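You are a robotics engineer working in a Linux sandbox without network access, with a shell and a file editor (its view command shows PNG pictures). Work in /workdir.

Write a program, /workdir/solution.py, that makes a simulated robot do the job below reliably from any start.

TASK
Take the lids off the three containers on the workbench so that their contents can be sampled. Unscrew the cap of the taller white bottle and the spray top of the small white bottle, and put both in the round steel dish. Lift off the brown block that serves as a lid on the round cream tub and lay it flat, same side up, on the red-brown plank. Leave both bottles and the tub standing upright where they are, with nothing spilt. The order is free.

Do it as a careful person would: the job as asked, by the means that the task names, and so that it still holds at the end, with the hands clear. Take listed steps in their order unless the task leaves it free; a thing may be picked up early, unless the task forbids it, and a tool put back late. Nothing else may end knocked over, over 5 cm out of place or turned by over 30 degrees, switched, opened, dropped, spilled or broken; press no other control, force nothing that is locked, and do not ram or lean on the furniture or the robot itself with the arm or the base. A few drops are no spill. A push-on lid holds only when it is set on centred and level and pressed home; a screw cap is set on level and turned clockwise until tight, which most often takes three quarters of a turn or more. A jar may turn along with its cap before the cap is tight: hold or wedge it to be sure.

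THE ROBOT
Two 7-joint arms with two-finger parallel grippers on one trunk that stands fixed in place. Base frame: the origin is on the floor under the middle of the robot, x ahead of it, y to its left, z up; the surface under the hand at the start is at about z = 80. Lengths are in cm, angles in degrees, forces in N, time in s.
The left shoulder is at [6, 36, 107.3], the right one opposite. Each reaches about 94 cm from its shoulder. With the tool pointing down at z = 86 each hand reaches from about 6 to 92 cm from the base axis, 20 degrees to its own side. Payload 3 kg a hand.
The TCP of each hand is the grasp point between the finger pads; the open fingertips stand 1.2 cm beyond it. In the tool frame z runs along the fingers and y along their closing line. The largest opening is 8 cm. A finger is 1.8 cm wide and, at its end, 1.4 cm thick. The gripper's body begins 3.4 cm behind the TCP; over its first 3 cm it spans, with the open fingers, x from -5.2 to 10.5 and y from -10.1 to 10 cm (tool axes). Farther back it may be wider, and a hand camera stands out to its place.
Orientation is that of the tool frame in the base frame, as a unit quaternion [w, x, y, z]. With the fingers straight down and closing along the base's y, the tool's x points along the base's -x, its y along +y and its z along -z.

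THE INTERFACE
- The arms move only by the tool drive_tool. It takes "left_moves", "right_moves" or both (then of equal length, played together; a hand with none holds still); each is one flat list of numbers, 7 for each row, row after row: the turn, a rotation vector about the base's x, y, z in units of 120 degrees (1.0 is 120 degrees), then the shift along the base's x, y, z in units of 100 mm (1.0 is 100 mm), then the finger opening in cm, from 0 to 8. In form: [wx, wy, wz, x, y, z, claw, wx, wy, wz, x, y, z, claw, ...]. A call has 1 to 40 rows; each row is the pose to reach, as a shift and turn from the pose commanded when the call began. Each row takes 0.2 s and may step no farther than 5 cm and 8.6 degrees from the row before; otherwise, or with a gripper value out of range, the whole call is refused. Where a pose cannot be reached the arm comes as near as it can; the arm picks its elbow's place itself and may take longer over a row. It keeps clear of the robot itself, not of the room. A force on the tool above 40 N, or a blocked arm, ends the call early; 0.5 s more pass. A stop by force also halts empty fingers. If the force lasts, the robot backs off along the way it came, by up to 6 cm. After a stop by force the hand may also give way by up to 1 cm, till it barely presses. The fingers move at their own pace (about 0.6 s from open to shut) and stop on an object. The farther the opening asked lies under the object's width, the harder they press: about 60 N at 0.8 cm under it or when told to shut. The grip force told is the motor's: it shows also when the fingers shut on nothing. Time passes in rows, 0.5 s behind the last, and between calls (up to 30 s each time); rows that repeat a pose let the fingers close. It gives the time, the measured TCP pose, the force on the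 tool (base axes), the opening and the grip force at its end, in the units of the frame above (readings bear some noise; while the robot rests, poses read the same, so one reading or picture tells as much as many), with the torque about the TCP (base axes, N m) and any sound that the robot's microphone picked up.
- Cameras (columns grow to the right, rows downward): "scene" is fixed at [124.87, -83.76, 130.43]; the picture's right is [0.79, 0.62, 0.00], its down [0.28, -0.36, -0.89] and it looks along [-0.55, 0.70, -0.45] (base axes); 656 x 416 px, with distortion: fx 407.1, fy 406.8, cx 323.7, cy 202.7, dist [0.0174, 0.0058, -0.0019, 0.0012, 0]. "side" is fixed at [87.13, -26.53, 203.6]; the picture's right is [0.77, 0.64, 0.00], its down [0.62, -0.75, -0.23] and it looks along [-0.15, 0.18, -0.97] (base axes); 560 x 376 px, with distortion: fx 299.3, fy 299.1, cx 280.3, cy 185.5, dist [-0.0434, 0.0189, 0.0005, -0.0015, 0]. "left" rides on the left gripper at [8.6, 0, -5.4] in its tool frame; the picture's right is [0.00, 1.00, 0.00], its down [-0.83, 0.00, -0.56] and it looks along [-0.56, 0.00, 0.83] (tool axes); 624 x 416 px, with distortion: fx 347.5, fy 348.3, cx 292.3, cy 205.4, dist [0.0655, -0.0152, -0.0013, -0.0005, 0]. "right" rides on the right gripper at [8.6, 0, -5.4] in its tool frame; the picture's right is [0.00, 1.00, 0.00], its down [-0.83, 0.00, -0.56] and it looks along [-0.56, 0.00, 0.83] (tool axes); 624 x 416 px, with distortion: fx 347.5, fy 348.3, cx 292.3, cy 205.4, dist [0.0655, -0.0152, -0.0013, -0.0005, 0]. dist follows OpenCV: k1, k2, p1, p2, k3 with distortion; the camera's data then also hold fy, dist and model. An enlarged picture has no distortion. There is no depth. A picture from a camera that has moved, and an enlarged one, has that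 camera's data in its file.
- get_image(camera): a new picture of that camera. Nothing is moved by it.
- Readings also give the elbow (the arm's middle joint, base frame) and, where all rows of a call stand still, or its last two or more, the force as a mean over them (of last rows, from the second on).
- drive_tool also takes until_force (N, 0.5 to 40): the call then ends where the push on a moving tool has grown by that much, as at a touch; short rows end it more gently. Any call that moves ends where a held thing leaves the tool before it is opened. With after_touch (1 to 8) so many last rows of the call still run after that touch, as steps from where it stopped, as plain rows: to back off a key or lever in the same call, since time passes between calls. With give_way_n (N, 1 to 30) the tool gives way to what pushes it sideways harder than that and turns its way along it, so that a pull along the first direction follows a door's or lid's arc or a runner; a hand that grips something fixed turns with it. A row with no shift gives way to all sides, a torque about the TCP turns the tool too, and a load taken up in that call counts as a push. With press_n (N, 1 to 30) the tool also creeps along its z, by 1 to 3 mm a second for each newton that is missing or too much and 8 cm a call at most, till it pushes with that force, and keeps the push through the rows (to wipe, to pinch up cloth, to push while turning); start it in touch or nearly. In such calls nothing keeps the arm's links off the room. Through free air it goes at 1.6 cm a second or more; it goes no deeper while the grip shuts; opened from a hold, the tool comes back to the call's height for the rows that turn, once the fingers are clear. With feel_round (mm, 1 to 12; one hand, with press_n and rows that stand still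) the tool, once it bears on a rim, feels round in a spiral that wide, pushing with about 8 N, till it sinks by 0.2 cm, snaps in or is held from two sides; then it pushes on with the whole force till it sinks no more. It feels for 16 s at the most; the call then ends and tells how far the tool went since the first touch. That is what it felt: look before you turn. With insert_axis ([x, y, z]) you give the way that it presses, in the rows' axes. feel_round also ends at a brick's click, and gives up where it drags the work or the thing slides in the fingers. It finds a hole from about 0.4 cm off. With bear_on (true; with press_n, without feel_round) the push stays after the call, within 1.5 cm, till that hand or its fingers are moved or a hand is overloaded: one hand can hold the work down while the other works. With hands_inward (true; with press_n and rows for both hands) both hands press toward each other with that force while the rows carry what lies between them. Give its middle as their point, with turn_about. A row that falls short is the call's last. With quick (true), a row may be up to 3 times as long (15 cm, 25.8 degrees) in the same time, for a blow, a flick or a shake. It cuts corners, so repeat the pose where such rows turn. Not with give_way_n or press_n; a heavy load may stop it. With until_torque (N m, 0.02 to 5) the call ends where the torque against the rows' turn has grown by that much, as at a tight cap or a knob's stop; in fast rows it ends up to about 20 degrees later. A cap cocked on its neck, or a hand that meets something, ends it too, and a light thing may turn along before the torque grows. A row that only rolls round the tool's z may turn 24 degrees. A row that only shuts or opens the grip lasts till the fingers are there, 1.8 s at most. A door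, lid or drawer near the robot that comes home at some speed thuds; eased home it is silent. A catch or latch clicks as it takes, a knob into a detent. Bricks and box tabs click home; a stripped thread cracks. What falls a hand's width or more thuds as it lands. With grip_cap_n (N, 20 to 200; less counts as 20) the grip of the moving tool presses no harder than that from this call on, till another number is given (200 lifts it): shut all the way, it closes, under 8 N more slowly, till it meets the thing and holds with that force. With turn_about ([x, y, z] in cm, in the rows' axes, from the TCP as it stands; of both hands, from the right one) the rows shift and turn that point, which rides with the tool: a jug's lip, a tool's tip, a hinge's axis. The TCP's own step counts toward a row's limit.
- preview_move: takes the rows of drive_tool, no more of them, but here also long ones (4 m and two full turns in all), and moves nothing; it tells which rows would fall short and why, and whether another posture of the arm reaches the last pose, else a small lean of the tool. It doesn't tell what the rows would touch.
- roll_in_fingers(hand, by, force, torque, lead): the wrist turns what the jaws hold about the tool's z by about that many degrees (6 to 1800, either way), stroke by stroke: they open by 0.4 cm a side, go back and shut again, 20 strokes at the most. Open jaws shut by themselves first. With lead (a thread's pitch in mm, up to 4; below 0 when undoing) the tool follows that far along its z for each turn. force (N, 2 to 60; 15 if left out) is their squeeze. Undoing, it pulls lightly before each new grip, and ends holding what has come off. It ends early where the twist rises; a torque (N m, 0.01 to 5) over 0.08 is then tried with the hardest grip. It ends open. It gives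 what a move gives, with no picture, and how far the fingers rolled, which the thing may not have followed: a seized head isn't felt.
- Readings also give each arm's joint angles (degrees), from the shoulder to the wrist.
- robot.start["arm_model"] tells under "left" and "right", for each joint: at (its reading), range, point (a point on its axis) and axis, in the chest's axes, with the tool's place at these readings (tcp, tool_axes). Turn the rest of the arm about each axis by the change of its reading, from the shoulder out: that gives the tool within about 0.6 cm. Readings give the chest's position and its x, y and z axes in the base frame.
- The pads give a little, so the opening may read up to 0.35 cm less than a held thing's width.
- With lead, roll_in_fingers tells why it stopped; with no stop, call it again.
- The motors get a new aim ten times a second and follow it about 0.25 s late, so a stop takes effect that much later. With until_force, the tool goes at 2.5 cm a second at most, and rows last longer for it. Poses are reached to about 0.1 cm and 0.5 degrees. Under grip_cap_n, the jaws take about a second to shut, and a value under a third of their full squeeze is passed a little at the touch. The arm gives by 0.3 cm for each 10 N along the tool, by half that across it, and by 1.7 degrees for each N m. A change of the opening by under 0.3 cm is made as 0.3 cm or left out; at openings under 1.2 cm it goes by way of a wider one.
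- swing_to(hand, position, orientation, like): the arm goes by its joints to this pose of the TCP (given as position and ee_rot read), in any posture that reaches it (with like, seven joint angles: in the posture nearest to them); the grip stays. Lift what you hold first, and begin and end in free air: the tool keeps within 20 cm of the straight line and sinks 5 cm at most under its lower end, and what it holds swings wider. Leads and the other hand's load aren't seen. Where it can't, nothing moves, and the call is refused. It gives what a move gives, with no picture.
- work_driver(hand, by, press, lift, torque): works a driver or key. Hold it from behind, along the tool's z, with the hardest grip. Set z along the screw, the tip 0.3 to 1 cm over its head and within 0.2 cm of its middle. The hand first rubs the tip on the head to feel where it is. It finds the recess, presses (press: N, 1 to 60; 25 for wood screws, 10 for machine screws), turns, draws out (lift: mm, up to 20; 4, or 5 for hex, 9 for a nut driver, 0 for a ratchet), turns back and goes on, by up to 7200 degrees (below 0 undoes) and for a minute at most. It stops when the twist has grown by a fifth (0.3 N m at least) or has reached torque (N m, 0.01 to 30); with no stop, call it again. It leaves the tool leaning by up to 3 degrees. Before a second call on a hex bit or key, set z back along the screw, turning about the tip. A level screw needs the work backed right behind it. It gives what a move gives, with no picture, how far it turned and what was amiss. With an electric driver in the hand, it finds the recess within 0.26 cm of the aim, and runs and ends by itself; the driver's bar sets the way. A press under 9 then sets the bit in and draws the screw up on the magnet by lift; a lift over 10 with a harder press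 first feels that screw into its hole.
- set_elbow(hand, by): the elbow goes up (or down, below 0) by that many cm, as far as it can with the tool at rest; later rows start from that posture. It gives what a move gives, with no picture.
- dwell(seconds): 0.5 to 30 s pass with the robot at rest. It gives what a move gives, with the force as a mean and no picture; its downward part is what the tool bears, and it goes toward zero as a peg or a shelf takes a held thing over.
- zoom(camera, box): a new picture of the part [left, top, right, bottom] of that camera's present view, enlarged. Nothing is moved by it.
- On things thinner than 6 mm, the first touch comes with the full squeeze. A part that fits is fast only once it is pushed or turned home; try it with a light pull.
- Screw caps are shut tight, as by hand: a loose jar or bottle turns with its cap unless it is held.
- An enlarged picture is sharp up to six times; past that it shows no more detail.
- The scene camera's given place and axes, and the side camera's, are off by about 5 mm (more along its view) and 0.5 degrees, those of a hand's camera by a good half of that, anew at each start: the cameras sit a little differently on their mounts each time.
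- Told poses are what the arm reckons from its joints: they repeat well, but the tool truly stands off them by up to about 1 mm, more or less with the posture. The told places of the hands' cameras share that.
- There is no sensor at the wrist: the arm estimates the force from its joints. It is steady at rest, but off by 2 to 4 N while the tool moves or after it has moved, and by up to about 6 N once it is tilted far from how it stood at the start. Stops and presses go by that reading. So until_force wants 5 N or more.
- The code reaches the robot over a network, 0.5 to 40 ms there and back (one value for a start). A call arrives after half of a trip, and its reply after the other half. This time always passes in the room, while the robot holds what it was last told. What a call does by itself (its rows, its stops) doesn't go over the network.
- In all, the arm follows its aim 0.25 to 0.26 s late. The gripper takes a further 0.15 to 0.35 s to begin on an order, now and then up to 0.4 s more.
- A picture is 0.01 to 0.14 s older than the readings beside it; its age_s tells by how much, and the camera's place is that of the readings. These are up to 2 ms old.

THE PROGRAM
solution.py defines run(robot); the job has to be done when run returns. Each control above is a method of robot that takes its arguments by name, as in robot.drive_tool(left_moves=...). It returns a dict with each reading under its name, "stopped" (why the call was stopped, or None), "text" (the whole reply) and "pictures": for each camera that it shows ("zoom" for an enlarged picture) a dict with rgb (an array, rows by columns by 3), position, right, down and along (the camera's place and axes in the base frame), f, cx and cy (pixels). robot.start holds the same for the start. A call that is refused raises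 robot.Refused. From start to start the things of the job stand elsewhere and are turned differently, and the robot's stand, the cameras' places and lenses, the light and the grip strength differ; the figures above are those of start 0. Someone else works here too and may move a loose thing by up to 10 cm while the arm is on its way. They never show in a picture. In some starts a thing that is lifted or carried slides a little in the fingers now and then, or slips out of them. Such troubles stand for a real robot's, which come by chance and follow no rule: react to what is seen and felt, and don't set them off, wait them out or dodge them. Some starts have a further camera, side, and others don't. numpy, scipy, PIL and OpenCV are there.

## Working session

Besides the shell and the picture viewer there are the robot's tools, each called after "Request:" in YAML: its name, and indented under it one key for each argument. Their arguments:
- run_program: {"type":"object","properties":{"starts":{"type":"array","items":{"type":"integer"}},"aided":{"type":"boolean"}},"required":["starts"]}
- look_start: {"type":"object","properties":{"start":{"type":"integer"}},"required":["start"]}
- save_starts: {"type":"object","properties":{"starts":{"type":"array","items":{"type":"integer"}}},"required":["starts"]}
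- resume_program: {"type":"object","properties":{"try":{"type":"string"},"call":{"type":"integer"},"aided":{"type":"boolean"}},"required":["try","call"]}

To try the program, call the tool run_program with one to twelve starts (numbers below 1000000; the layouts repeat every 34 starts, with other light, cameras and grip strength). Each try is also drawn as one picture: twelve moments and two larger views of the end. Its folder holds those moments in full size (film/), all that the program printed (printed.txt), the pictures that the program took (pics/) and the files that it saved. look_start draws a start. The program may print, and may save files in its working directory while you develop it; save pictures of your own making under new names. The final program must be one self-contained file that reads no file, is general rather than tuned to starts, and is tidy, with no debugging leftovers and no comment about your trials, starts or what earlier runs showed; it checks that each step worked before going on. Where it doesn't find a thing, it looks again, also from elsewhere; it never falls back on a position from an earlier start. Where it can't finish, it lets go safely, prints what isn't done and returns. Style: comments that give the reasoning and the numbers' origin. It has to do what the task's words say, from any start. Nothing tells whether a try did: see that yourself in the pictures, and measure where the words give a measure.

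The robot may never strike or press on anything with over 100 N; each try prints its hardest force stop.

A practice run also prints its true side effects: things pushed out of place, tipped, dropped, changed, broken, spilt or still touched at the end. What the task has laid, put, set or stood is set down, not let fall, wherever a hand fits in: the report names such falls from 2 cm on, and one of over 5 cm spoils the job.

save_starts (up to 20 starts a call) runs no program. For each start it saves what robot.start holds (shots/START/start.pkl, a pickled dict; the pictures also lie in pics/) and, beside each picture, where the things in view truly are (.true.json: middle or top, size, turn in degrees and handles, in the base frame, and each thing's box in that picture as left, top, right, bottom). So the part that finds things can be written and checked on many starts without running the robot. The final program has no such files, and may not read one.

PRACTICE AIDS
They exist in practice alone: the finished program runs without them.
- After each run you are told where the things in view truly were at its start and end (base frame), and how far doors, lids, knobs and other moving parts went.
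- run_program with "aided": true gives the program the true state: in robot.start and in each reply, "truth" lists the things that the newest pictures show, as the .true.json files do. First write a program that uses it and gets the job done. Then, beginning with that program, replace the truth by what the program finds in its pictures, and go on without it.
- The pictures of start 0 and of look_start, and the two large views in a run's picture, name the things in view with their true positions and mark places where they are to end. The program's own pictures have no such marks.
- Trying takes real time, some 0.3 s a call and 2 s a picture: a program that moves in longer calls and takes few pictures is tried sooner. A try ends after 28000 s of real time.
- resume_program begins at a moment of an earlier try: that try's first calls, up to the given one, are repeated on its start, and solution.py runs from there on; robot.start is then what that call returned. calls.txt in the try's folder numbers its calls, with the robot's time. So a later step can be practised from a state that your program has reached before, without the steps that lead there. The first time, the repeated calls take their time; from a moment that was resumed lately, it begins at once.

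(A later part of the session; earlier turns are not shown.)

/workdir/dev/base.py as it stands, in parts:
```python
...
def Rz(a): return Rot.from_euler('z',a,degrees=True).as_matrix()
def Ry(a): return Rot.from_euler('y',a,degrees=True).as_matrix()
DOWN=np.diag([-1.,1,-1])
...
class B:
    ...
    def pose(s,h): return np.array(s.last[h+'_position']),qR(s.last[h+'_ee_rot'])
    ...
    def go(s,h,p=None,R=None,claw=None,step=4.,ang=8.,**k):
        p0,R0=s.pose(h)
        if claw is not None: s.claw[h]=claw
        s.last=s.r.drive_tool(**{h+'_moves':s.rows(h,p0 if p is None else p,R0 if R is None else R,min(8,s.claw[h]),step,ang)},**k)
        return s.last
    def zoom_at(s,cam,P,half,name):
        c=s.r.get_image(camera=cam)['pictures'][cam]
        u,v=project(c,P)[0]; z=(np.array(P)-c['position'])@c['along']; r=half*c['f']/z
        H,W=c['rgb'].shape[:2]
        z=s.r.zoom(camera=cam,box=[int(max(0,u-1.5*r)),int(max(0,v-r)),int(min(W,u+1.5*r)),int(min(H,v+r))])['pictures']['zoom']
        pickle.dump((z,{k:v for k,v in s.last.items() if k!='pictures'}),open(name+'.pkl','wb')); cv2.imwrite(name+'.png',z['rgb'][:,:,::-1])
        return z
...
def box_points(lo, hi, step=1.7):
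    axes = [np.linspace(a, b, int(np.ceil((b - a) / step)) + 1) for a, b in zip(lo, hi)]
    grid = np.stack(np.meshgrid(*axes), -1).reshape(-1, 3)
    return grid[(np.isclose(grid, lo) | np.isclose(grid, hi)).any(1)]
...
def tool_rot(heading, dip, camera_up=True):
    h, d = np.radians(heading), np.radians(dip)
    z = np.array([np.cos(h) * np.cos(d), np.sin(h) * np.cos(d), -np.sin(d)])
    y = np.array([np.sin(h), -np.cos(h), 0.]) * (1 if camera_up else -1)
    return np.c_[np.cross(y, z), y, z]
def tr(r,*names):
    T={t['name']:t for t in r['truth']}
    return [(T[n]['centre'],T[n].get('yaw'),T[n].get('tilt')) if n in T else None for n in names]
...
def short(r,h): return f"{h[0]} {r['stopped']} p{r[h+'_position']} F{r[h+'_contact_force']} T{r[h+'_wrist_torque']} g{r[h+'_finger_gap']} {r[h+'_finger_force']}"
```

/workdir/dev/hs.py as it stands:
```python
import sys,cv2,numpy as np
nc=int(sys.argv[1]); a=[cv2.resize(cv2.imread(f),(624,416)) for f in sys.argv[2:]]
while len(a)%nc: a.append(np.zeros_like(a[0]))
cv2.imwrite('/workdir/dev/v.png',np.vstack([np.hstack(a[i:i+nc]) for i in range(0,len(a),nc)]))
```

```bash
cd /workdir; head -11 runs/008_start14/calls.txt | tr '\n' ';'; cat > dev/t2.py <<'E'
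import sys; sys.path.insert(0,'dev')
from lib0 import *; from kin import *
from scipy.spatial import cKDTree
def cloud(gap):
    cam=box_points((-1.3,-1.3,-1.3),(1.3,1.3,1.3),.3)@Ry(-34).T+[9.15,0,-6.8]
    st=np.array([[2.8+t*5.3,y,-9.6+t*2+z] for t in np.linspace(0,1,20) for y in(-.5,.5) for z in(-.5,.5)])
    P=[box_points((-2,-10.1,-11),(2,10.1,-3.4),.4),box_points((-5.2,-1.7,-8.3),(-2.9,1.7,-4.6),.3),cam,st]
    for s in(-1,1): P+= [box_points((-.9,gap/2,-1),(.9,gap/2+1.5,1.2),.3)*[1,s,1],box_points((-1.1,gap/2+.8,-3.4),(1.1,gap/2+2.6,-1),.3)*[1,s,1]]
    return np.vstack(P)
for name,zt,g in(('small',90,3.8),('tall',94.5,4.9)):
  H=cKDTree(cloud(g)@tool_rot(0,0).T+[0,0,85.8])
  for cam in(180,0):
    for tilt in((0,10,15,20,25,30) if name=='small' else (0,)):
        print(name,cam,tilt,[round(float(H.query(cloud(3.6)@(Rz(yaw)@Ry(tilt)@Rz(cam)@DOWN).T+[0,0,zt])[0].min()),1) for yaw in range(0,91,10)])
E
python3 dev/t2.py
cat dev/base.py > solution.py; cat >> solution.py <<'E'
def run(robot):
    b=B(robot); b.claw['left']=3.6
    capn,bn='sprayer collar','small spray bottle'
    b.last=robot.drive_tool(right_moves=[0,0,0,0,0,0,0]*3,grip_cap_n=40)
    P=np.array([56.1,16.8,90.0]); Rt=lambda yaw:Rz(yaw)@Ry(20)@Rz(180)@DOWN
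    b.go('left',P+[2,0,10],Rt(-35)); robot.get_image(camera='left'); b.go('left',P,Rt(-35),step=2)
    def turn(a,bb,claw,dz=0):
        n=int(np.ceil(abs(bb-a)/8)); b.last=robot.drive_tool(left_moves=sum([[0,0,(bb-a)*i/n/120,0,0,dz*i/n/10,claw] for i in range(1,n+1)],[]))
    def log(t): print(t,short(b.last,'left'),b.last['right_contact_force'],tr(b.last,capn,bn))
    for k in range(16):
        b.last=robot.drive_tool(left_moves=[0,0,0,0,0,0,0]); log('grip')
        if k==0: b.zoom_at('scene',P,12,'z0')
        turn(-35,35,0,.05); log('turn')
        b.last=robot.drive_tool(left_moves=[0,0,0,0,0,.05,0]); log('pull')
        t=tr(b.last,capn,bn)
        if t[0][0][2]-t[1][0][2]>5.7: break
        b.last=robot.drive_tool(left_moves=[0,0,0,0,0,-.05,0,0,0,0,0,0,-.05,3.6]); turn(35,-35,3.6)
    b.zoom_at('scene',P,12,'z1')
    for k in range(4):
        b.last=robot.drive_tool(left_moves=[0,0,0,0,0,.15,0,0,0,0,0,0,.3,0]); log('lift'); b.zoom_at('scene',b.pose('left')[0]-[0,0,3],7,'y%d'%k); robot.get_image(camera='left');robot.get_image(camera='right')
E
```

```text
1 3.0 s drive_tool;2 6.0 s drive_tool;3 9.2 s swing_to;4 10.9 s drive_tool;5 10.9 s get_image;6 12.2 s drive_tool;7 13.4 s drive_tool;8 13.4 s get_image;9 15.5 s drive_tool;10 15.5 s get_image;11 15.5 s preview_move;small 180 0 [0.1, 0.1, 0.0, 0.1, 0.5, 0.3, 0.0, 0.1, 0.0, 0.1]
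small 180 10 [0.7, 0.5, 0.4, 0.4, 0.6, 1.1, 0.3, 0.0, 0.1, 0.0]
small 180 15 [1.3, 1.0, 1.0, 1.0, 1.1, 1.2, 0.7, 0.0, 0.1, 0.0]
small 180 20 [1.9, 1.6, 1.5, 1.5, 1.4, 1.2, 1.1, 0.1, 0.0, 0.0]
small 180 25 [1.8, 1.8, 1.6, 1.6, 1.4, 1.2, 1.0, 0.5, 0.0, 0.1]
small 180 30 [1.8, 1.7, 1.6, 1.6, 1.4, 1.2, 1.0, 0.8, 0.0, 0.0]
small 0 0 [0.1, 0.1, 0.1, 1.3, 1.0, 0.3, 0.0, 0.1, 0.0, 0.1]
small 0 10 [0.4, 0.3, 0.4, 1.3, 1.3, 1.1, 0.3, 0.0, 0.1, 0.0]
small 0 15 [0.7, 0.7, 0.7, 1.4, 1.3, 1.2, 0.7, 0.0, 0.1, 0.0]
small 0 20 [1.2, 1.2, 1.2, 1.5, 1.4, 1.2, 1.1, 0.1, 0.0, 0.0]
small 0 25 [1.8, 1.8, 1.6, 1.6, 1.4, 1.2, 1.0, 0.5, 0.0, 0.1]
small 0 30 [1.8, 1.7, 1.6, 1.6, 1.4, 1.2, 1.0, 0.8, 0.0, 0.0]
tall 180 0 [3.0, 2.9, 2.9, 2.6, 1.9, 1.2, 0.7, 0.5, 0.5, 0.6]
tall 0 0 [3.6, 3.5, 3.2, 2.6, 1.9, 1.2, 0.7, 0.5, 0.5, 0.6]
```

Request:
resume_program:
  try: "runs/008_start14"
  call: 10
  aided: true

```text
start 14: the program ran to its end; ended at 113 s after 86 calls; force stops 0; side effects: spray bottle is still touched; spray bottle/cap is still touched; picture: runs/009_start14/film.png
truly, at the start (base frame, cm): refill bottle middle [57.8, 2.2, 87.4], turned 146.0 degrees; steel parts dish middle [56.7, 37.4, 81.9], turned 177.0 degrees; small spray bottle middle [56.1, 16.8, 85.1], turned -119.0 degrees; sanding block middle [73.0, -5.0, 90.0], turned 90.0 degrees; hardwood plank middle [82.5, -40.8, 80.9], turned -3.0 degrees; spray button middle [56.1, 16.8, 91.5], slid to -0.0 (shut 0.0, open 0.4); sprayer collar middle [56.1, 16.8, 89.8], turned -119.0 degrees; bottle cap middle [57.8, 2.2, 94.3], turned 146.0 degrees; screw tub middle [73.0, -5.0, 84.3], turned 90.0 degrees
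truly, at the end (base frame, cm): refill bottle middle [57.8, 2.2, 87.4], turned 146.0 degrees; steel parts dish middle [56.7, 37.4, 81.9], turned 177.0 degrees; small spray bottle middle [56.1, 16.8, 85.1], turned -115.0 degrees; sanding block middle [73.0, -5.0, 90.0], turned 90.0 degrees; hardwood plank middle [82.5, -40.8, 80.9], turned -3.0 degrees; sprayer collar middle [56.0, 16.7, 102.7], turned -105.0 degrees; spray button middle [56.0, 16.7, 104.4], slid to -0.0 (shut 0.0, open 0.4); bottle cap middle [57.8, 2.2, 94.3], turned 146.0 degrees; screw tub middle [73.0, -5.0, 84.3], turned 90.0 degrees
truly, parts that move: spray button slides from 0 (shut) to 4 (open) mm: -0 at the start, -0 to -0 on the way, -0 at the end
0.56] g2.29 54.2 [-0.3, 0.7, 0.5] [([56.1, 16.8, 90.1], -118.0, 0), ([56.1, 16.8, 85.1], -114.0, 0)]
pull l None p[56.13, 16.79, 91.01] F[0.9, -1.1, -0.3] T[0.16, 0.05, -0.09] g2.29 53.6 [0.2, 0.2, -0.1] [([56.1, 16.8, 90.7], -117.0, 1), ([56.1, 16.8, 85.1], -115.0, 0)]
grip l None p[56.15, 16.79, 90.45] F[0.1, 0.6, 0.2] T[-0.01, -0.14, 0.04] g2.29 53.6 [-0.2, -0.1, -1.2] [([56.1, 16.8, 90.1], -117.0, 0), ([56.1, 16.8, 85.1], -115.0, 0)]
turn l None p[56.31, 16.91, 90.49] F[2.8, 3.2, -0.3] T[-0.08, -0.1, -0.5] g2.29 53.9 [-4.5, -5.0, 2.0] [([56.0, 16.7, 90.1], -115.0, 1), ([56.0, 16.7, 85.1], -114.0, 1)]
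pull l None p[56.26, 16.86, 91.11] F[1.5, 2.8, -1.7] T[-0.04, -0.01, -0.12] g2.29 54.4 [-2.9, -2.9, 0.1] [([56.0, 16.6, 90.7], -115.0, 1), ([56.1, 16.7, 85.1], -115.0, 0)]
grip l None p[56.13, 16.83, 90.5] F[-1.5, -0.3, -0.1] T[-0.03, -0.1, 0.0] g2.29 53.7 [-0.9, -0.1, 0.0] [([56.1, 16.8, 90.1], -114.0, 0), ([56.1, 16.8, 85.1], -116.0, 0)]
turn l None p[56.21, 16.89, 90.54] F[2.9, 2.4, -0.5] T[-0.04, -0.03, -0.58] g2.31 54.1 [-4.5, -2.6, 0.6] [([55.9, 16.7, 90.1], -111.0, 1), ([56.0, 16.8, 85.1], -114.0, 1)]
pull l None p[56.24, 16.78, 91.09] F[1.3, 2.4, -1.6] T[-0.07, 0.14, -0.13] g2.29 53.3 [-3.8, -2.5, -0.3] [([56.0, 16.6, 90.7], -110.0, 1), ([56.1, 16.7, 85.1], -115.0, 1)]
grip l None p[56.13, 16.78, 90.58] F[0.7, -0.7, -1.4] T[0.12, 0.13, 0.07] g2.29 54.0 [-2.3, -0.3, -1.6] [([56.1, 16.8, 90.1], -109.0, 1), ([56.1, 16.8, 85.1], -116.0, 1)]
turn l None p[56.2, 16.85, 90.6] F[2.2, 1.9, -0.5] T[0.03, 0.03, -0.81] g2.33 53.9 [-3.4, -3.3, 2.0] [([56.0, 16.7, 90.2], -106.0, 1), ([56.1, 16.8, 85.2], -113.0, 1)]
pull l None p[56.21, 16.78, 91.23] F[0.6, 0.7, -2.0] T[0.01, 0.03, -0.24] g2.31 54.2 [-2.4, -1.9, -0.8] [([56.0, 16.7, 90.8], -105.0, 1), ([56.1, 16.8, 85.1], -115.0, 0)]
lift l None p[56.13, 16.73, 94.08] F[2.1, -0.9, -2.2] T[-0.06, 0.25, -0.15] g2.31 54.4 [-1.2, -0.1, -0.6] [([55.9, 16.6, 93.6], -105.0, 1), ([56.1, 16.8, 85.1], -115.0, 0)]
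lift l None p[56.11, 16.74, 97.13] F[0.6, -2.2, -0.8] T[0.23, 0.13, -0.11] g2.31 53.9 [-0.8, 0.0, -0.6] [([55.9, 16.6, 96.7], -105.0, 1), ([56.1, 16.8, 85.1], -115.0, 0)]
lift l None p[56.12, 16.77, 100.18] F[-0.3, -0.7, -0.9] T[0.03, -0.05, -0.12] g2.31 54.1 [-0.8, -0.1, -0.8] [([55.9, 16.6, 99.7], -105.0, 1), ([56.1, 16.8, 85.1], -115.0, 0)]
lift l None p[56.17, 16.82, 103.15] F[0.8, -2.3, -1.1] T[0.26, 0.13, -0.15] g2.31 53.4 [-1.1, 0.0, -0.8] [([56.0, 16.7, 102.7], -105.0, 1), ([56.1, 16.8, 85.1], -115.0, 0)]
```

```bash
cd /workdir/runs/009_start14; head -36 printed.txt | grep -v grip | sed 's/ l None//; s/, /,/g' | cut -c1-170; python3 /workdir/dev/hs.py 3 z0.png y0.png y2.png y3.png $(ls pics/*_left.png | tail -1) $(ls pics/*_right.png | tail -3 | head -1)
```

```text
turn p[56.21,16.88,90.17] F[2.3,-0.5,3.0] T[0.1,-0.22,-0.06] g2.33 53.6 [-5.1,-2.2,0.2] [([56.0,16.8,89.9],-57.0,0),([56.0,16.8,85.1],-115.0,0)]
pull p[56.21,16.9,90.33] F[4.7,0.5,-4.6] T[0.19,-0.14,-0.16] g2.33 53.6 [-6.1,-3.1,4.1] [([56.0,16.8,90.0],-57.0,0),([56.0,16.8,85.3],-115.0,0)]
turn p[56.15,16.85,90.2] F[1.6,1.4,3.0] T[-0.05,-0.06,-0.08] g2.29 53.9 [-1.9,-2.0,0.5] [([56.1,16.8,90.0],14.0,0),([56.1,16.8,85.1],-115.0,0)]
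pull p[56.14,16.83,90.39] F[3.3,3.3,-5.9] T[-0.05,-0.07,-0.06] g2.29 54.0 [-3.8,-3.9,4.9] [([56.0,16.8,90.1],14.0,0),([56.0,16.8,85.3],-115.0,0)]
turn p[56.17,16.84,90.21] F[0.4,0.2,0.1] T[-0.01,-0.06,0.02] g2.33 53.9 [-0.7,-1.3,0.5] [([56.1,16.8,90.0],84.0,0),([56.1,16.8,85.1],-115.0,0)]
pull p[56.12,16.84,90.4] F[2.4,1.0,-6.3] T[0.1,-0.07,-0.06] g2.33 53.5 [-1.6,-1.9,5.7] [([56.1,16.8,90.2],84.0,0),([56.1,16.8,85.3],-115.0,0)]
turn p[56.14,16.77,90.25] F[0.1,0.1,0.0] T[0.16,0.15,-0.04] g2.34 54.3 [1.9,-1.9,-0.9] [([56.1,16.8,90.1],154.0,0),([56.1,16.8,85.1],-115.0,0)]
pull p[56.12,16.8,90.47] F[1.2,0.6,-6.1] T[0.07,0.08,-0.02] g2.34 54.0 [0.8,-1.2,4.2] [([56.1,16.8,90.3],154.0,0),([56.1,16.8,85.3],-116.0,0)]
turn p[56.14,16.87,90.26] F[0.6,-1.1,-0.8] T[0.11,0.0,0.06] g2.33 53.7 [0.1,0.3,-0.6] [([56.1,16.8,90.1],-136.0,0),([56.1,16.8,85.1],-116.0,0)]
pull p[56.17,16.81,90.79] F[0.4,-0.3,-0.6] T[0.09,0.08,-0.07] g2.33 54.0 [0.2,0.1,-0.9] [([56.1,16.8,90.7],-136.0,0),([56.1,16.8,85.1],-116.0,0)]
turn p[56.05,16.75,90.32] F[-0.2,-2.5,2.2] T[0.23,0.33,-0.89] g2.35 54.7 [1.5,-0.4,-1.2] [([56.2,16.8,90.1],-130.0,0),([56.2,16.8,85.1],-113.0,0)]
pull p[56.13,16.73,90.82] F[-0.7,-2.5,-1.0] T[0.06,0.2,-0.14] g2.35 54.7 [0.0,-0.8,0.1] [([56.3,16.8,90.6],-129.0,0),([56.2,16.8,85.1],-115.0,0)]
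turn p[56.12,16.75,90.35] F[-2.2,-0.1,-0.1] T[-0.14,0.07,-0.85] g2.33 53.8 [1.8,-0.9,-0.8] [([56.2,16.8,90.1],-126.0,0),([56.2,16.8,85.1],-113.0,0)]
pull p[56.14,16.8,90.93] F[-0.2,-1.7,-1.0] T[0.0,0.0,-0.03] g2.33 54.1 [0.9,0.8,-0.9] [([56.2,16.9,90.7],-125.0,0),([56.1,16.8,85.1],-115.0,0)]
turn p[56.1,16.81,90.37] F[-1.2,-1.1,-0.5] T[0.1,-0.02,-0.93] g2.31 54.2 [0.3,-1.8,-1.0] [([56.1,16.8,90.1],-122.0,0),([56.1,16.8,85.1],-113.0,0)]
pull p[56.17,16.75,91.0] F[0.5,-2.2,-1.5] T[0.21,0.12,-0.07] g2.29 54.5 [0.1,0.0,-1.6] [([56.2,16.8,90.7],-120.0,0),([56.1,16.8,85.1],-115.0,0)]
turn p[56.12,16.77,90.41] F[-0.2,0.7,0.2] T[-0.1,0.13,-0.56] g2.29 54.2 [-0.3,0.7,0.5] [([56.1,16.8,90.1],-118.0,0),([56.1,16.8,85.1],-114.0,0)]
pull p[56.13,16.79,91.01] F[0.9,-1.1,-0.3] T[0.16,0.05,-0.09] g2.29 53.6 [0.2,0.2,-0.1] [([56.1,16.8,90.7],-117.0,1),([56.1,16.8,85.1],-115.0,0)]
turn p[56.31,16.91,90.49] F[2.8,3.2,-0.3] T[-0.08,-0.1,-0.5] g2.29 53.9 [-4.5,-5.0,2.0] [([56.0,16.7,90.1],-115.0,1),([56.0,16.7,85.1],-114.0,1)]
pull p[56.26,16.86,91.11] F[1.5,2.8,-1.7] T[-0.04,-0.01,-0.12] g2.29 54.4 [-2.9,-2.9,0.1] [([56.0,16.6,90.7],-115.0,1),([56.1,16.7,85.1],-115.0,0)]
turn p[56.21,16.89,90.54] F[2.9,2.4,-0.5] T[-0.04,-0.03,-0.58] g2.31 54.1 [-4.5,-2.6,0.6] [([55.9,16.7,90.1],-111.0,1),([56.0,16.8,85.1],-114.0,1)]
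pull p[56.24,16.78,91.09] F[1.3,2.4,-1.6] T[-0.07,0.14,-0.13] g2.29 53.3 [-3.8,-2.5,-0.3] [([56.0,16.6,90.7],-110.0,1),([56.1,16.7,85.1],-115.0,1)]
turn p[56.2,16.85,90.6] F[2.2,1.9,-0.5] T[0.03,0.03,-0.81] g2.33 53.9 [-3.4,-3.3,2.0] [([56.0,16.7,90.2],-106.0,1),([56.1,16.8,85.2],-113.0,1)]
pull p[56.21,16.78,91.23] F[0.6,0.7,-2.0] T[0.01,0.03,-0.24] g2.31 54.2 [-2.4,-1.9,-0.8] [([56.0,16.7,90.8],-105.0,1),([56.1,16.8,85.1],-115.0,0)]
```

View /workdir/dev/v.png

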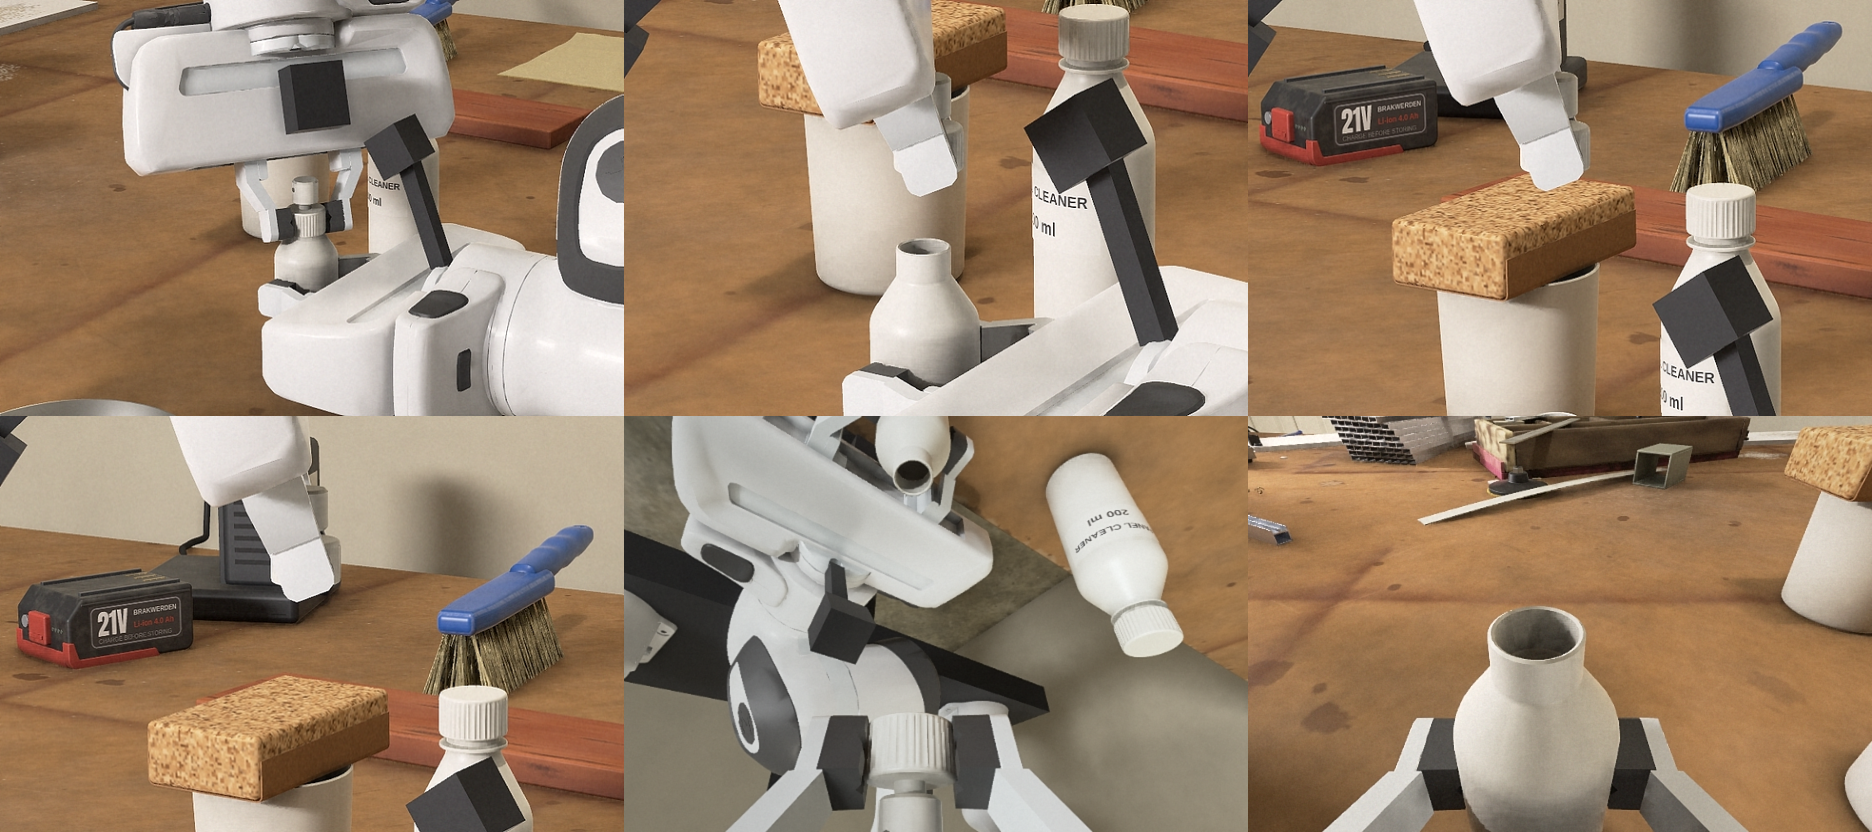

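```bash
cd /workdir
mkdir -p src; cat > src/1_head.py <<'E'
"""Open two bottles and a tub on a workbench with a two-armed robot.

The right hand lays the block on the plank.  Then, for each bottle, it holds the body from the side
while the left hand unscrews the top and sets it in the dish.  A bottle that the two hands cannot
work on where it stands is carried, just clear of the bench, to the nearest spot where they can, and
is put back afterwards.  Things are found by fitting their outlines to the hand cameras' pictures,
and are looked at again before each approach and after each step.

Lengths are in cm, angles in degrees, forces in N.  The sizes of the things and of the hand's parts
were measured in enlarged pictures, unless a comment names another source.
"""
import itertools
from dataclasses import dataclass

import cv2
import numpy as np
from scipy.optimize import least_squares
from scipy.spatial.transform import Rotation

BENCH = 80.0                    # height of the bench top, as given with the task
UP = np.array([0.0, 0.0, 1.0])


@dataclass(frozen=True)
class Bottle:
    lid: str            # name of its screw top
    radius: float       # of the body
    lid_radius: float
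    grip_z: float       # TCP height over the bench at which the pads cover the top's ribbed band
    lean: float         # how far the turning hand leans away from the holding hand's camera


# The fingertips stand 1.2 beyond the TCP: at these heights they stay above the tall bottle's neck
# ring (13.1) and the small one's shoulder.  The holding hand's camera reaches 16.7 over the bench,
# higher than the small bottle; a lean of 22 degrees keeps the hands 1.2 apart there.
BOTTLES = {"tall bottle": Bottle("cap", 2.45, 1.4, 14.55, 0.0),
           "spray bottle": Bottle("spray top", 1.9, 1.2, 10.05, 22.0)}
BLOCK = np.array([11.0, 6.2, 3.0])
PLANK = np.array([38.0, 9.5, 1.8])
TUB_HEIGHT = 8.5

# For clearance, round things are stacks of upright posts: (radius, height of the top).
POSTS = {"tall bottle": [(2.5, 11.8), (1.5, 15.1)], "spray bottle": [(1.95, 8.8), (1.25, 12.4)],
         "tub": [(3.85, TUB_HEIGHT)], "dish": [(7.1, 3.8)], "cap": [(1.7, 2.8)], "spray top": [(2.1, 3.3)]}


class Trouble(Exception):
    """A step did not work out; the caller tidies up, looks again and may retry."""


def unit(v):
    return v / np.linalg.norm(v, axis=-1, keepdims=True)


def turn(axis, degrees):
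    return Rotation.from_euler(axis, degrees, degrees=True).as_matrix()


def direction(heading):
    return turn("z", heading)[:, 0]


def bearing(v):
    return float(np.degrees(np.arctan2(v[1], v[0])))


def at_height(xy, height):
    return np.array([xy[0], xy[1], BENCH + height])


def distance(a, b):
    return float(np.hypot(a[0] - b[0], a[1] - b[1]))


def pointing_down(heading, lean=0.0):
    """Tool axes with the fingers down and the camera looking along heading.  A positive lean tips
    the wrist that way, about the closing line, so that the pads stay upright."""
    return turn("z", heading) @ turn("y", lean) @ np.diag([-1.0, 1.0, -1.0])


def pointing_level(heading):
    """Tool axes with the fingers level along heading and the camera on top."""
    return turn("z", heading) @ np.array([[0.0, 0.0, 1.0], [0.0, -1.0, 0.0], [1.0, 0.0, 0.0]])
E
cat > src/2_kin.py <<'E'


# ---------------------------------------------------------------- the robot's shape and kinematics

def box_surface(low, high, step):
    lines = [np.linspace(a, b, int(np.ceil((b - a) / step)) + 1) for a, b in zip(low, high)]
    grid = np.stack(np.meshgrid(*lines), -1).reshape(-1, 3)
    return grid[(np.isclose(grid, low) | np.isclose(grid, high)).any(1)]


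def hand_balls():
    """The hand as balls (x, y, z, radius) in the tool frame; flat faces are balls of no radius."""
    body = box_surface((-2.0, -10.1, -11.0), (2.0, 10.1, -3.4), 2.1)
    back_box = box_surface((-5.2, -1.7, -8.3), (-2.9, 1.7, -4.6), 2.1)
    faces = np.vstack([body, back_box])
    camera = [(9.2, 0, -6.8, 1.9), (6.3, 0, -8.2, 0.7), (4.0, 0, -9.1, 0.7)]
    fingers = [(0, side * y, z, 1.2) for side in (-1, 1) for y, z in ((4.7, 0.0), (5.6, -2.2))]
    flange = [(0, 0, -back, 4.5) for back in (14.5, 17.5, 20.5, 23.0, 25.0)]
    grip_handle = [(x, side * 6.5, -13.1, 2.3) for side in (-1, 1) for x in (-1.3, 1.3)]
    return np.vstack([np.c_[faces, np.zeros(len(faces))], camera, fingers, flange, grip_handle])


HAND = hand_balls()


def post_clearance(centres, radii, posts):
    """Least gap between balls (..., n, 3) and upright posts (rows of x, y, radius, top z)."""
    out = np.linalg.norm(centres[..., None, :2] - posts[:, :2], axis=-1) - posts[:, 2]
    over = centres[..., None, 2] - posts[:, 3]
    gap = np.hypot(np.maximum(out, 0), np.maximum(over, 0)) + np.minimum(np.maximum(out, over), 0)
    return (gap.min(-1, initial=99.0) - radii).min(-1)


def hand_clearance(poses, posts):
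    """Least gap between the hand alone and the posts, for each pose (position, axes)."""
    centres = np.array([p + HAND[:, :3] @ axes.T for p, axes in poses])
    return post_clearance(centres, HAND[:, 3], posts)


def between(start, end, step, step_degrees):
    """Poses along the straight way from start to end, without the first."""
    shift = end[0] - start[0]
    swing = Rotation.from_matrix(end[1] @ start[1].T).as_rotvec()
    n = int(np.ceil(max(1.0, np.linalg.norm(shift) / step, np.degrees(np.linalg.norm(swing)) / step_degrees)))
    return [(start[0] + shift * t, Rotation.from_rotvec(swing * t).as_matrix() @ start[1])
            for t in np.arange(1, n + 1) / n]


def along(poses, step=4.0, step_degrees=15.0):
    """The way through the poses, filled in."""
    return poses[:1] + [pose for a, b in zip(poses, poses[1:]) for pose in between(a, b, step, step_degrees)]


class Kinematics:
    """One arm, from the joint axes in robot.start.  Methods take many sets of joint angles at once."""

    # Kept from each joint's ends.  The elbow is at full stretch at 27 degrees, where the arm
    # cannot follow a line any more, so it keeps 30 from its lower end at 6.
    KEEP = np.array([[8, 8, 8, 30, 8, 8, 8], [8] * 7]).T * [1, -1]

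    def __init__(self, start, side):
        model = start["arm_model"][side]
        chest, chest_axes = np.array(start["chest position"]), np.array(start["chest axes"])
        self.at = np.array(model["at"])
        self.limits = np.array(model["range"]) + self.KEEP
        self.point = np.array(model["point"]) @ chest_axes + chest
        self.axis = unit(np.array(model["axis"]) @ chest_axes)
        self.tcp = np.array(model["tcp"]) @ chest_axes + chest
        self.tool = Rotation.from_matrix((np.array(model["tool_axes"]) @ chest_axes).T).as_matrix()
        self.shoulder = self.point[0]

        # Balls round the links: (joints that carry it, centre, radius).  The forearm's slim end
        # runs 8 to one side of its axis; the last joint's motor lies 10.7 behind the flange.
        p, a = self.point, self.axis
        forearm = a[4] * np.sign(a[4] @ (p[4] - p[3]))
        balls = [(2, p[1] + (p[2] - p[1]) * t, 6.5) for t in (0.0, 0.25, 0.5, 0.75)]
        balls += [(3, p[3] + d * a[3], 6.0) for d in (-5.5, 0.0, 5.5)]
        balls += [(4, p[4] - d * forearm, 5.8) for d in (35, 30, 25, 20)]
        balls += [(5, p[4] - d * forearm + 8 * a[5], 4.0) for d in (16, 11, 6)]
        balls += [(5, p[4] + d * a[5], 5.3) for d in (0, 4, 8)]
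        balls += [(6, (p[4] + p[6] - 10.7 * self.tool[:, 2]) / 2, 4.8)]
        balls += [(7, self.tcp + self.tool @ ball[:3], ball[3]) for ball in HAND]
        self.link, self.centre, self.radius = (np.array(column) for column in zip(*balls))

    def frames(self, q):
        """Rotation and shift of each link from where it stood in the model."""
        angles = np.radians(np.atleast_2d(q) - self.at)
        rotations, shifts = [np.broadcast_to(np.eye(3), (len(angles), 3, 3))], [np.zeros((len(angles), 3))]
        for angle, axis, point in zip(angles.T[..., None, None], self.axis, self.point):
            cross = np.cross(np.eye(3), axis)
            joint = np.eye(3) + np.sin(angle) * cross + (1 - np.cos(angle)) * (cross @ cross)
            shifts.append(shifts[-1] + np.einsum("nij,nj->ni", rotations[-1], point - joint @ point))
            rotations.append(rotations[-1] @ joint)
        return np.stack(rotations, 1), np.stack(shifts, 1)

    def balls(self, q):
        rotations, shifts = self.frames(q)
        return np.einsum("nkij,kj->nki", rotations[:, self.link], self.centre) + shifts[:, self.link]

    def pose(self, q):
        rotations, shifts = self.frames(q)
        return rotations[0, 7] @ self.tcp + shifts[0, 7], rotations[0, 7] @ self.tool

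    def solve(self, pose, q, steps=30):
        """Damped least squares from each first guess in q; gives the angles and which arrived."""
        q = np.array(np.atleast_2d(q), float)
        lever = 30.0                            # cm that weigh as much as a radian
        for _ in range(steps):
            rotations, shifts = self.frames(q)
            tcp = rotations[:, 7] @ self.tcp + shifts[:, 7]
            twist = Rotation.from_matrix(pose[1] @ (rotations[:, 7] @ self.tool).transpose(0, 2, 1))
            error = np.c_[(pose[0] - tcp) / lever, twist.as_rotvec()]
            arrived = np.linalg.norm(error, axis=1) < 3e-3
            if arrived.all():
                break
            axes = np.einsum("nkij,kj->nki", rotations[:, :7], self.axis)
            points = np.einsum("nkij,kj->nki", rotations[:, :7], self.point) + shifts[:, :7]
            jacobian = np.concatenate([np.cross(axes, tcp[:, None] - points) / lever, axes], 2)
            damped = jacobian.transpose(0, 2, 1) @ jacobian + 2e-3 * np.eye(6)
            step = (jacobian @ np.linalg.solve(damped, error[..., None]))[..., 0]
            step /= np.maximum(1, np.abs(step).max(1, keepdims=True) / 0.4)
            q = np.clip(q + np.degrees(step), *self.limits.T)
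        return q, arrived

    def guesses(self, pose):
        """First guesses with the elbow up: turned toward the pose or swung out to either side."""
        toward = bearing(pose[0] - self.shoulder) * self.axis[0, 2]
        if pose[1][2, 2] < -0.5:                # fingers down: wrist straight, hand at any roll
            return np.array([[toward + out, 20, -out, 100, 0, 60, roll]
                             for out in (0, -25, 25) for roll in (-160, -45, 70)])
        return np.array([[toward + out, 55, -out, 90, twist, 55, 0]
                         for out in (-40, -15, 10, 35) for twist in (-120, 120)])

    def follow(self, poses, q=None):
        """Joint paths (path, pose, joint) through all the poses, one for each guess that gets through."""
        q, arrived = self.solve(poses[0], self.guesses(poses[0]) if q is None else q)
        paths = q[arrived, None]
        for pose in poses[1:]:
            if len(paths):
                q, arrived = self.solve(pose, paths[:, -1], steps=12)
                smooth = np.abs(q - paths[:, -1]).max(1) < 35
                paths = np.concatenate([paths, q[:, None]], 1)[arrived & smooth]
        return paths

    def slack(self, path):
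        """How many degrees the joints keep in hand along a path."""
        return float(np.minimum(path - self.limits[:, 0], self.limits[:, 1] - path).min())

    def room(self, path, posts, other=None):
        """Least gap, along a joint path, to the posts, of the links to the bench, and to the other
        arm (its balls' centres and radii).  Links must keep 2 more from the other arm than from
        things, as the robot picks its elbow itself; the gap between the hands is fixed by design."""
        centres = self.balls(path)
        links = self.link < 7
        gaps = [post_clearance(centres, self.radius, posts).min(),
                (centres[:, links, 2] - self.radius[links]).min() - BENCH]
        if other is not None:
            big = other[1] > 3
            apart = np.linalg.norm(centres[:, :, None] - other[0][big], axis=-1) - other[1][big]
            gaps.append((apart.min(-1) - self.radius).min() - 2)
            big = self.radius > 3
            apart = np.linalg.norm(centres[:, big, None] - other[0], axis=-1) - other[1]
            gaps.append((apart.min(-1) - self.radius[big]).min() - 2)
        return float(min(gaps))

    def best_path(self, poses, posts, other=None, q=None):
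        """The roomiest joint path through the poses as (merit, path); None if none keeps MARGIN."""
        best = None
        for path in self.follow(poses, q):
            room = self.room(path, posts, other)
            merit = min(room, 3.0) + min(self.slack(path), 20.0) / 10 - np.abs(path[:, 2]).mean() / 200
            if room >= MARGIN and (best is None or merit > best[0]):
                best = merit, path
        return best


MARGIN = 1.0        # least planned gap: things are located to about 0.3, the arm model is good to 0.6
E
cat > src/4_plan.py <<'E'


# ---------------------------------------------------------------- planning

HOLD_Z = 5.9        # the level hand's back box hangs 5.2 under the TCP, which leaves it 0.7 over the bench
STAND_OFF = 2.5     # the level hand comes down this far short of the bottle, then moves in
HOVER_Z = 23.0      # TCP height at which the hand, level or pointing down, clears the tallest thing (15.1)
CARRY_LIFT = 0.4    # a bottle is carried this far over the bench, so that it would stay upright if it slid


def posts_of(things, without=()):
    """The things as upright posts.  things maps names to (x, y, heading, height of the foot)."""
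    posts = []
    for name, (x, y, heading, foot) in things.items():
        if name in without:
            continue
        if name in POSTS:
            posts += [(x, y, radius, BENCH + foot + top) for radius, top in POSTS[name]]
        else:
            size, count = (PLANK, 8) if name == "plank" else (BLOCK, 3)
            piece = size[0] / count
            for s in (np.arange(count) - (count - 1) / 2) * piece:
                centre = np.array([x, y]) + s * direction(heading)[:2]
                posts.append((*centre, np.hypot(piece, size[1]) / 2, BENCH + foot + size[2]))
    return np.array(posts).reshape(-1, 4)


def raised(pose, height):
    return at_height(pose[0], height), pose[1]


@dataclass
class Opening:
    """How the two hands work on a bottle."""
    merit: float
    hold_heading: float
    hold_joints: np.ndarray     # right arm, hovering over its stand-off
    turn_heading: float         # left hand at the start of a stroke
    turn_lean: float
    stroke: float
    turn_joints: np.ndarray     # left arm, hovering over the top


def hold_poses(xy, heading):
    """Hover, stand-off and grasp of the holding hand."""
    grasp = at_height(xy, HOLD_Z), pointing_level(heading)
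    short = grasp[0] - STAND_OFF * direction(heading), grasp[1]
    return [raised(short, HOVER_Z), short, grasp]


def plan_strokes(left, bottle, xy, heading, posts, holder):
    """The longest stroke of the left hand over a bottle that is held along heading.  Its closing
    line stays within 45 degrees of square to the holder, so that the fingers miss that one's camera."""
    top = at_height(xy, bottle.grip_z)
    offsets = np.arange(-45, 46, 15)
    plans = []
    for facing, lean in ((heading, bottle.lean), (heading + 180, -bottle.lean)):
        poses = [(top, pointing_down(facing + offset, lean)) for offset in offsets]
        free = hand_clearance(poses, posts) >= MARGIN
        spans = [(a, b) for a, b in itertools.combinations(range(len(poses)), 2) if b - a >= 3 and free[a:b + 1].all()]
        for a, b in sorted(spans, key=lambda span: span[0] - span[1]):
            way = along([raised(poses[a], HOVER_Z), poses[a]])[:-1] + poses[a:b + 1]
            way += along([poses[b], raised(poses[b], HOVER_Z)])[1:]
            found = left.best_path(way, posts, holder)
            if found:
                stroke = offsets[b] - offsets[a]
                plans.append((found[0] + stroke / 45, facing + offsets[a], lean, stroke, found[1][0]))
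                break
    return max(plans, key=lambda plan: plan[0], default=None)


def plan_opening(left, right, bottle, xy, posts):
    """The best way to hold and unscrew a bottle at xy, or None."""
    holds = []
    for heading in range(-20, 121, 10):
        poses = hold_poses(xy, heading)
        if hand_clearance(poses[1:], posts).min() >= MARGIN:
            found = right.best_path(along(poses)[::-1], posts)
            if found:
                holds.append((found[0], heading, found[1]))
    plans = []
    for merit, heading, path in sorted(holds, key=lambda hold: -hold[0]):
        strokes = plan_strokes(left, bottle, xy, heading, posts, (right.balls(path[0])[0], right.radius))
        if strokes:
            plans.append(Opening(merit + strokes[0], heading, path[-1], *strokes[1:]))
        if len(plans) == 3:
            break
    return max(plans, key=lambda plan: plan.merit, default=None)


def plan_shift(left, bottle, start, end, posts):
    """How the left hand carries a bottle by its top from start to end: (tool axes, joints at hover)."""
    line = np.linspace(at_height(start, 0), at_height(end, 0), 20)
    if post_clearance(line, bottle.radius, posts) < MARGIN:
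        return None
    # With the pads along the way, a bottle that slid in them would be left standing, not pushed over.
    way = bearing(line[-1] - line[0])
    for askew, lean in itertools.product((0, 25, -25, 50, -50, 75, -75), (0, -20, 20)):
        plans = []
        for heading in (way + askew, way + askew + 180):
            axes = pointing_down(heading, lean)
            ends = [(at_height(xy, bottle.grip_z), axes) for xy in (start, end)]
            poses = along([raised(ends[0], HOVER_Z), *ends, raised(ends[1], HOVER_Z)], step=2.5)
            found = hand_clearance(poses, posts).min() >= MARGIN and left.best_path(poses, posts)
            if found:
                plans.append((found[0], axes, found[1][0]))
        if plans:
            return max(plans, key=lambda plan: plan[0])[1:]
    return None


def plan_station(left, right, bottle, xy, posts, is_bare):
    """The nearest bare spot to which a bottle can be carried and where it can be opened with room to spare."""
    fallback = None
    for reach in (4, 7, 10, 14, 18, 23, 29):
        if fallback and reach > 2 * fallback[1]:
            break
        plans = []
        for heading in range(90, 331, 30):
            spot = np.asarray(xy[:2]) + reach * direction(heading)[:2]
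            opening = is_bare(spot) and plan_shift(left, bottle, xy, spot, posts) \
                and plan_opening(left, right, bottle, spot, posts)
            if opening:
                plans.append((opening.merit, spot))
        if plans:
            merit, spot = max(plans, key=lambda plan: plan[0])
            if merit > 8.0:             # of 12 at most: gaps of 2 and more, joints with slack, long strokes
                return spot
            fallback = fallback or (spot, reach)
    return fallback and fallback[0]
E
cat > dev/t3.py <<'E'
import sys,json,glob,pickle,time
for f in('1_head','2_kin','4_plan'): exec(open(f'src/{f}.py').read())
N={'refill bottle':'tall bottle','small spray bottle':'spray bottle','steel parts dish':'dish','screw tub':'tub','sanding block':'block','hardwood plank':'plank'}
for s in range(int(sys.argv[1]),34,2):
    st=pickle.load(open(f'shots/{s}/start.pkl','rb'))
    T={N[t['name']]:np.array([*t['centre'][:2],t['yaw'],0]) for f in glob.glob(f'shots/{s}/pics/*.true.json') for t in json.load(open(f))['things'] if t['name'] in N}
    T['block']=T['plank']+[0,0,0,1.8]
    L,R=Kinematics(st,'left'),Kinematics(st,'right'); out=f'{s:2d}'
    for n,b in BOTTLES.items():
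        t=time.time(); posts=posts_of(T,[n]); xy=T[n][:2]
        o=plan_opening(L,R,b,xy,posts); out+=f' | {xy}'
        if not o:
            sp=plan_station(L,R,b,xy,posts,lambda p:p[0]>53)
            if sp is None: out+=' NONE'; continue
            out+=f' MOVE {distance(sp,xy):.0f}'; o=plan_opening(L,R,b,sp,posts)
        out+=f' m{o.merit:.1f} h{o.hold_heading} s{o.stroke} l{o.turn_lean:.0f} {time.time()-t:.0f}s'
    print(out,flush=True)
E
export OMP_NUM_THREADS=1; (python3 dev/t3.py 0 > dev/o0.txt & python3 dev/t3.py 1 > dev/o1.txt; wait); sort -n dev/o0.txt dev/o1.txt
```

```text
 0 | [74.5 32.3] MOVE 14 m11.6 h20 s90 l0 4s | [66.4 24. ] m10.1 h80 s60 l22 0s
 1 | [60.5 -1.2] m11.9 h-20 s90 l0 0s | [71.1 16.6] m10.0 h10 s90 l22 0s
 2 | [63.1 11.1] m11.9 h0 s90 l0 1s | [73.6 17.3] MOVE 10 m9.8 h10 s90 l22 3s
 3 | [55.1  7.4] m11.9 h-20 s90 l0 1s | [68.6 24.7] m9.3 h0 s90 l22 0s
 4 | [53.4 17.4] m12.0 h90 s90 l-0 1s | [59.2 25.5] MOVE 7 m10.1 h10 s90 l22 2s
 5 | [75.1 18.7] m11.9 h10 s90 l0 0s | [75.2 37.5] MOVE 10 m10.1 h30 s90 l22 3s
 6 | [64.6 19.6] MOVE 4 m11.7 h0 s90 l0 3s | [59.2  8.1] m10.4 h70 s75 l22 0s
 7 | [75.5 29.1] MOVE 4 m10.2 h60 s90 l-0 2s | [58.9 36.2] m11.6 h80 s90 l-22 1s
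 8 | [65.7 11.7] m11.9 h10 s90 l0 0s | [65.5 25. ] MOVE 4 m11.5 h20 s90 l22 2s
 9 | [70.8 18.5] m11.3 h20 s90 l0 0s | [51.6 28. ] m11.9 h20 s90 l22 1s
10 | [61.2 35.8] m10.8 h30 s90 l0 1s | [59.7 12.4] m11.8 h-20 s90 l22 1s
11 | [70.6 33.9] MOVE 4 m10.3 h30 s90 l0 2s | [69. 12.] m11.9 h0 s90 l22 1s
12 | [55.3  9.6] m12.0 h80 s90 l-0 1s | [70.7 13.1] MOVE 23 m11.6 h-10 s90 l22 7s
13 | [76.8 13.2] MOVE 14 m10.5 h10 s90 l0 4s | [69.1  7.5] MOVE 4 m10.7 h0 s75 l22 4s
14 | [57.8  2.2] m12.0 h70 s90 l-0 1s | [56.1 16.8] m10.8 h0 s90 l22 1s
15 | [59.9  6.5] m11.9 h80 s90 l-0 1s | [66.1 19.7] m9.1 h-10 s90 l22 0s
16 | [63.1  7.2] m12.0 h70 s90 l-0 1s | [77.2 15.6] MOVE 10 m9.7 h10 s90 l22 3s
17 | [65.2 21.1] m11.9 h70 s90 l-0 0s | [55.7 26.3] m9.4 h10 s45 l22 0s
18 | [66.1 23.9] m9.6 h60 s90 l-0 0s | [49.7 23.5] m11.9 h20 s90 l22 1s
19 | [65.9 17.6] m11.9 h0 s90 l0 1s | [68.8 29.6] MOVE 7 m11.0 h30 s90 l22 3s
20 | [55.4 14. ] m11.9 h-20 s90 l0 1s | [65.7 10.5] MOVE 14 m10.4 h0 s90 l22 4s
21 | [49.1 17.6] m12.0 h90 s90 l-0 1s | [71.7 20.8] m11.4 h60 s90 l-22 0s
22 | [72.3 10.9] MOVE 4 m10.5 h60 s90 l-0 3s | [58.3 18.1] m11.9 h-10 s90 l22 1s
23 | [64.7 -0.6] m11.9 h-20 s90 l0 1s | [77.4 16.7] MOVE 4 m10.8 h0 s90 l22 5s
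24 | [72. 27.] m9.0 h20 s90 l0 0s | [72.2 12.4] m9.2 h0 s90 l22 1s
25 | [55.6 12.5] m11.9 h-20 s90 l0 1s | [62.8 27.2] m10.2 h0 s90 l22 0s
26 | [60.3 20.8] m11.9 h10 s90 l0 1s | [67.1  2.8] m11.3 h-10 s90 l22 1s
27 | [56.3  3.1] m12.0 h70 s90 l-0 1s | [56.  28.8] m11.9 h10 s90 l22 1s
28 | [63.  11.6] m11.2 h60 s90 l-0 0s | [55.5 22.2] m9.7 h0 s45 l22 0s
29 | [65.3  5.8] m11.6 h10 s90 l0 1s | [72.6 10.6] MOVE 10 m10.3 h0 s90 l22 3s
30 | [53.9 25.5] m12.0 h90 s90 l-0 1s | [67.1 31.6] MOVE 4 m9.3 h80 s90 l-22 1s
31 | [60.3 27.4] m12.0 h80 s90 l-0 1s | [81.3 13.4] MOVE 7 m8.6 h50 s45 l22 11s
32 | [60.6  4. ] m11.9 h-20 s90 l0 1s | [68.1 16. ] MOVE 4 m11.8 h0 s90 l22 2s
33 | [53.4 -1.9] m11.9 h70 s90 l-0 1s | [64.8 25.6] m11.9 h10 s90 l22 1s
```

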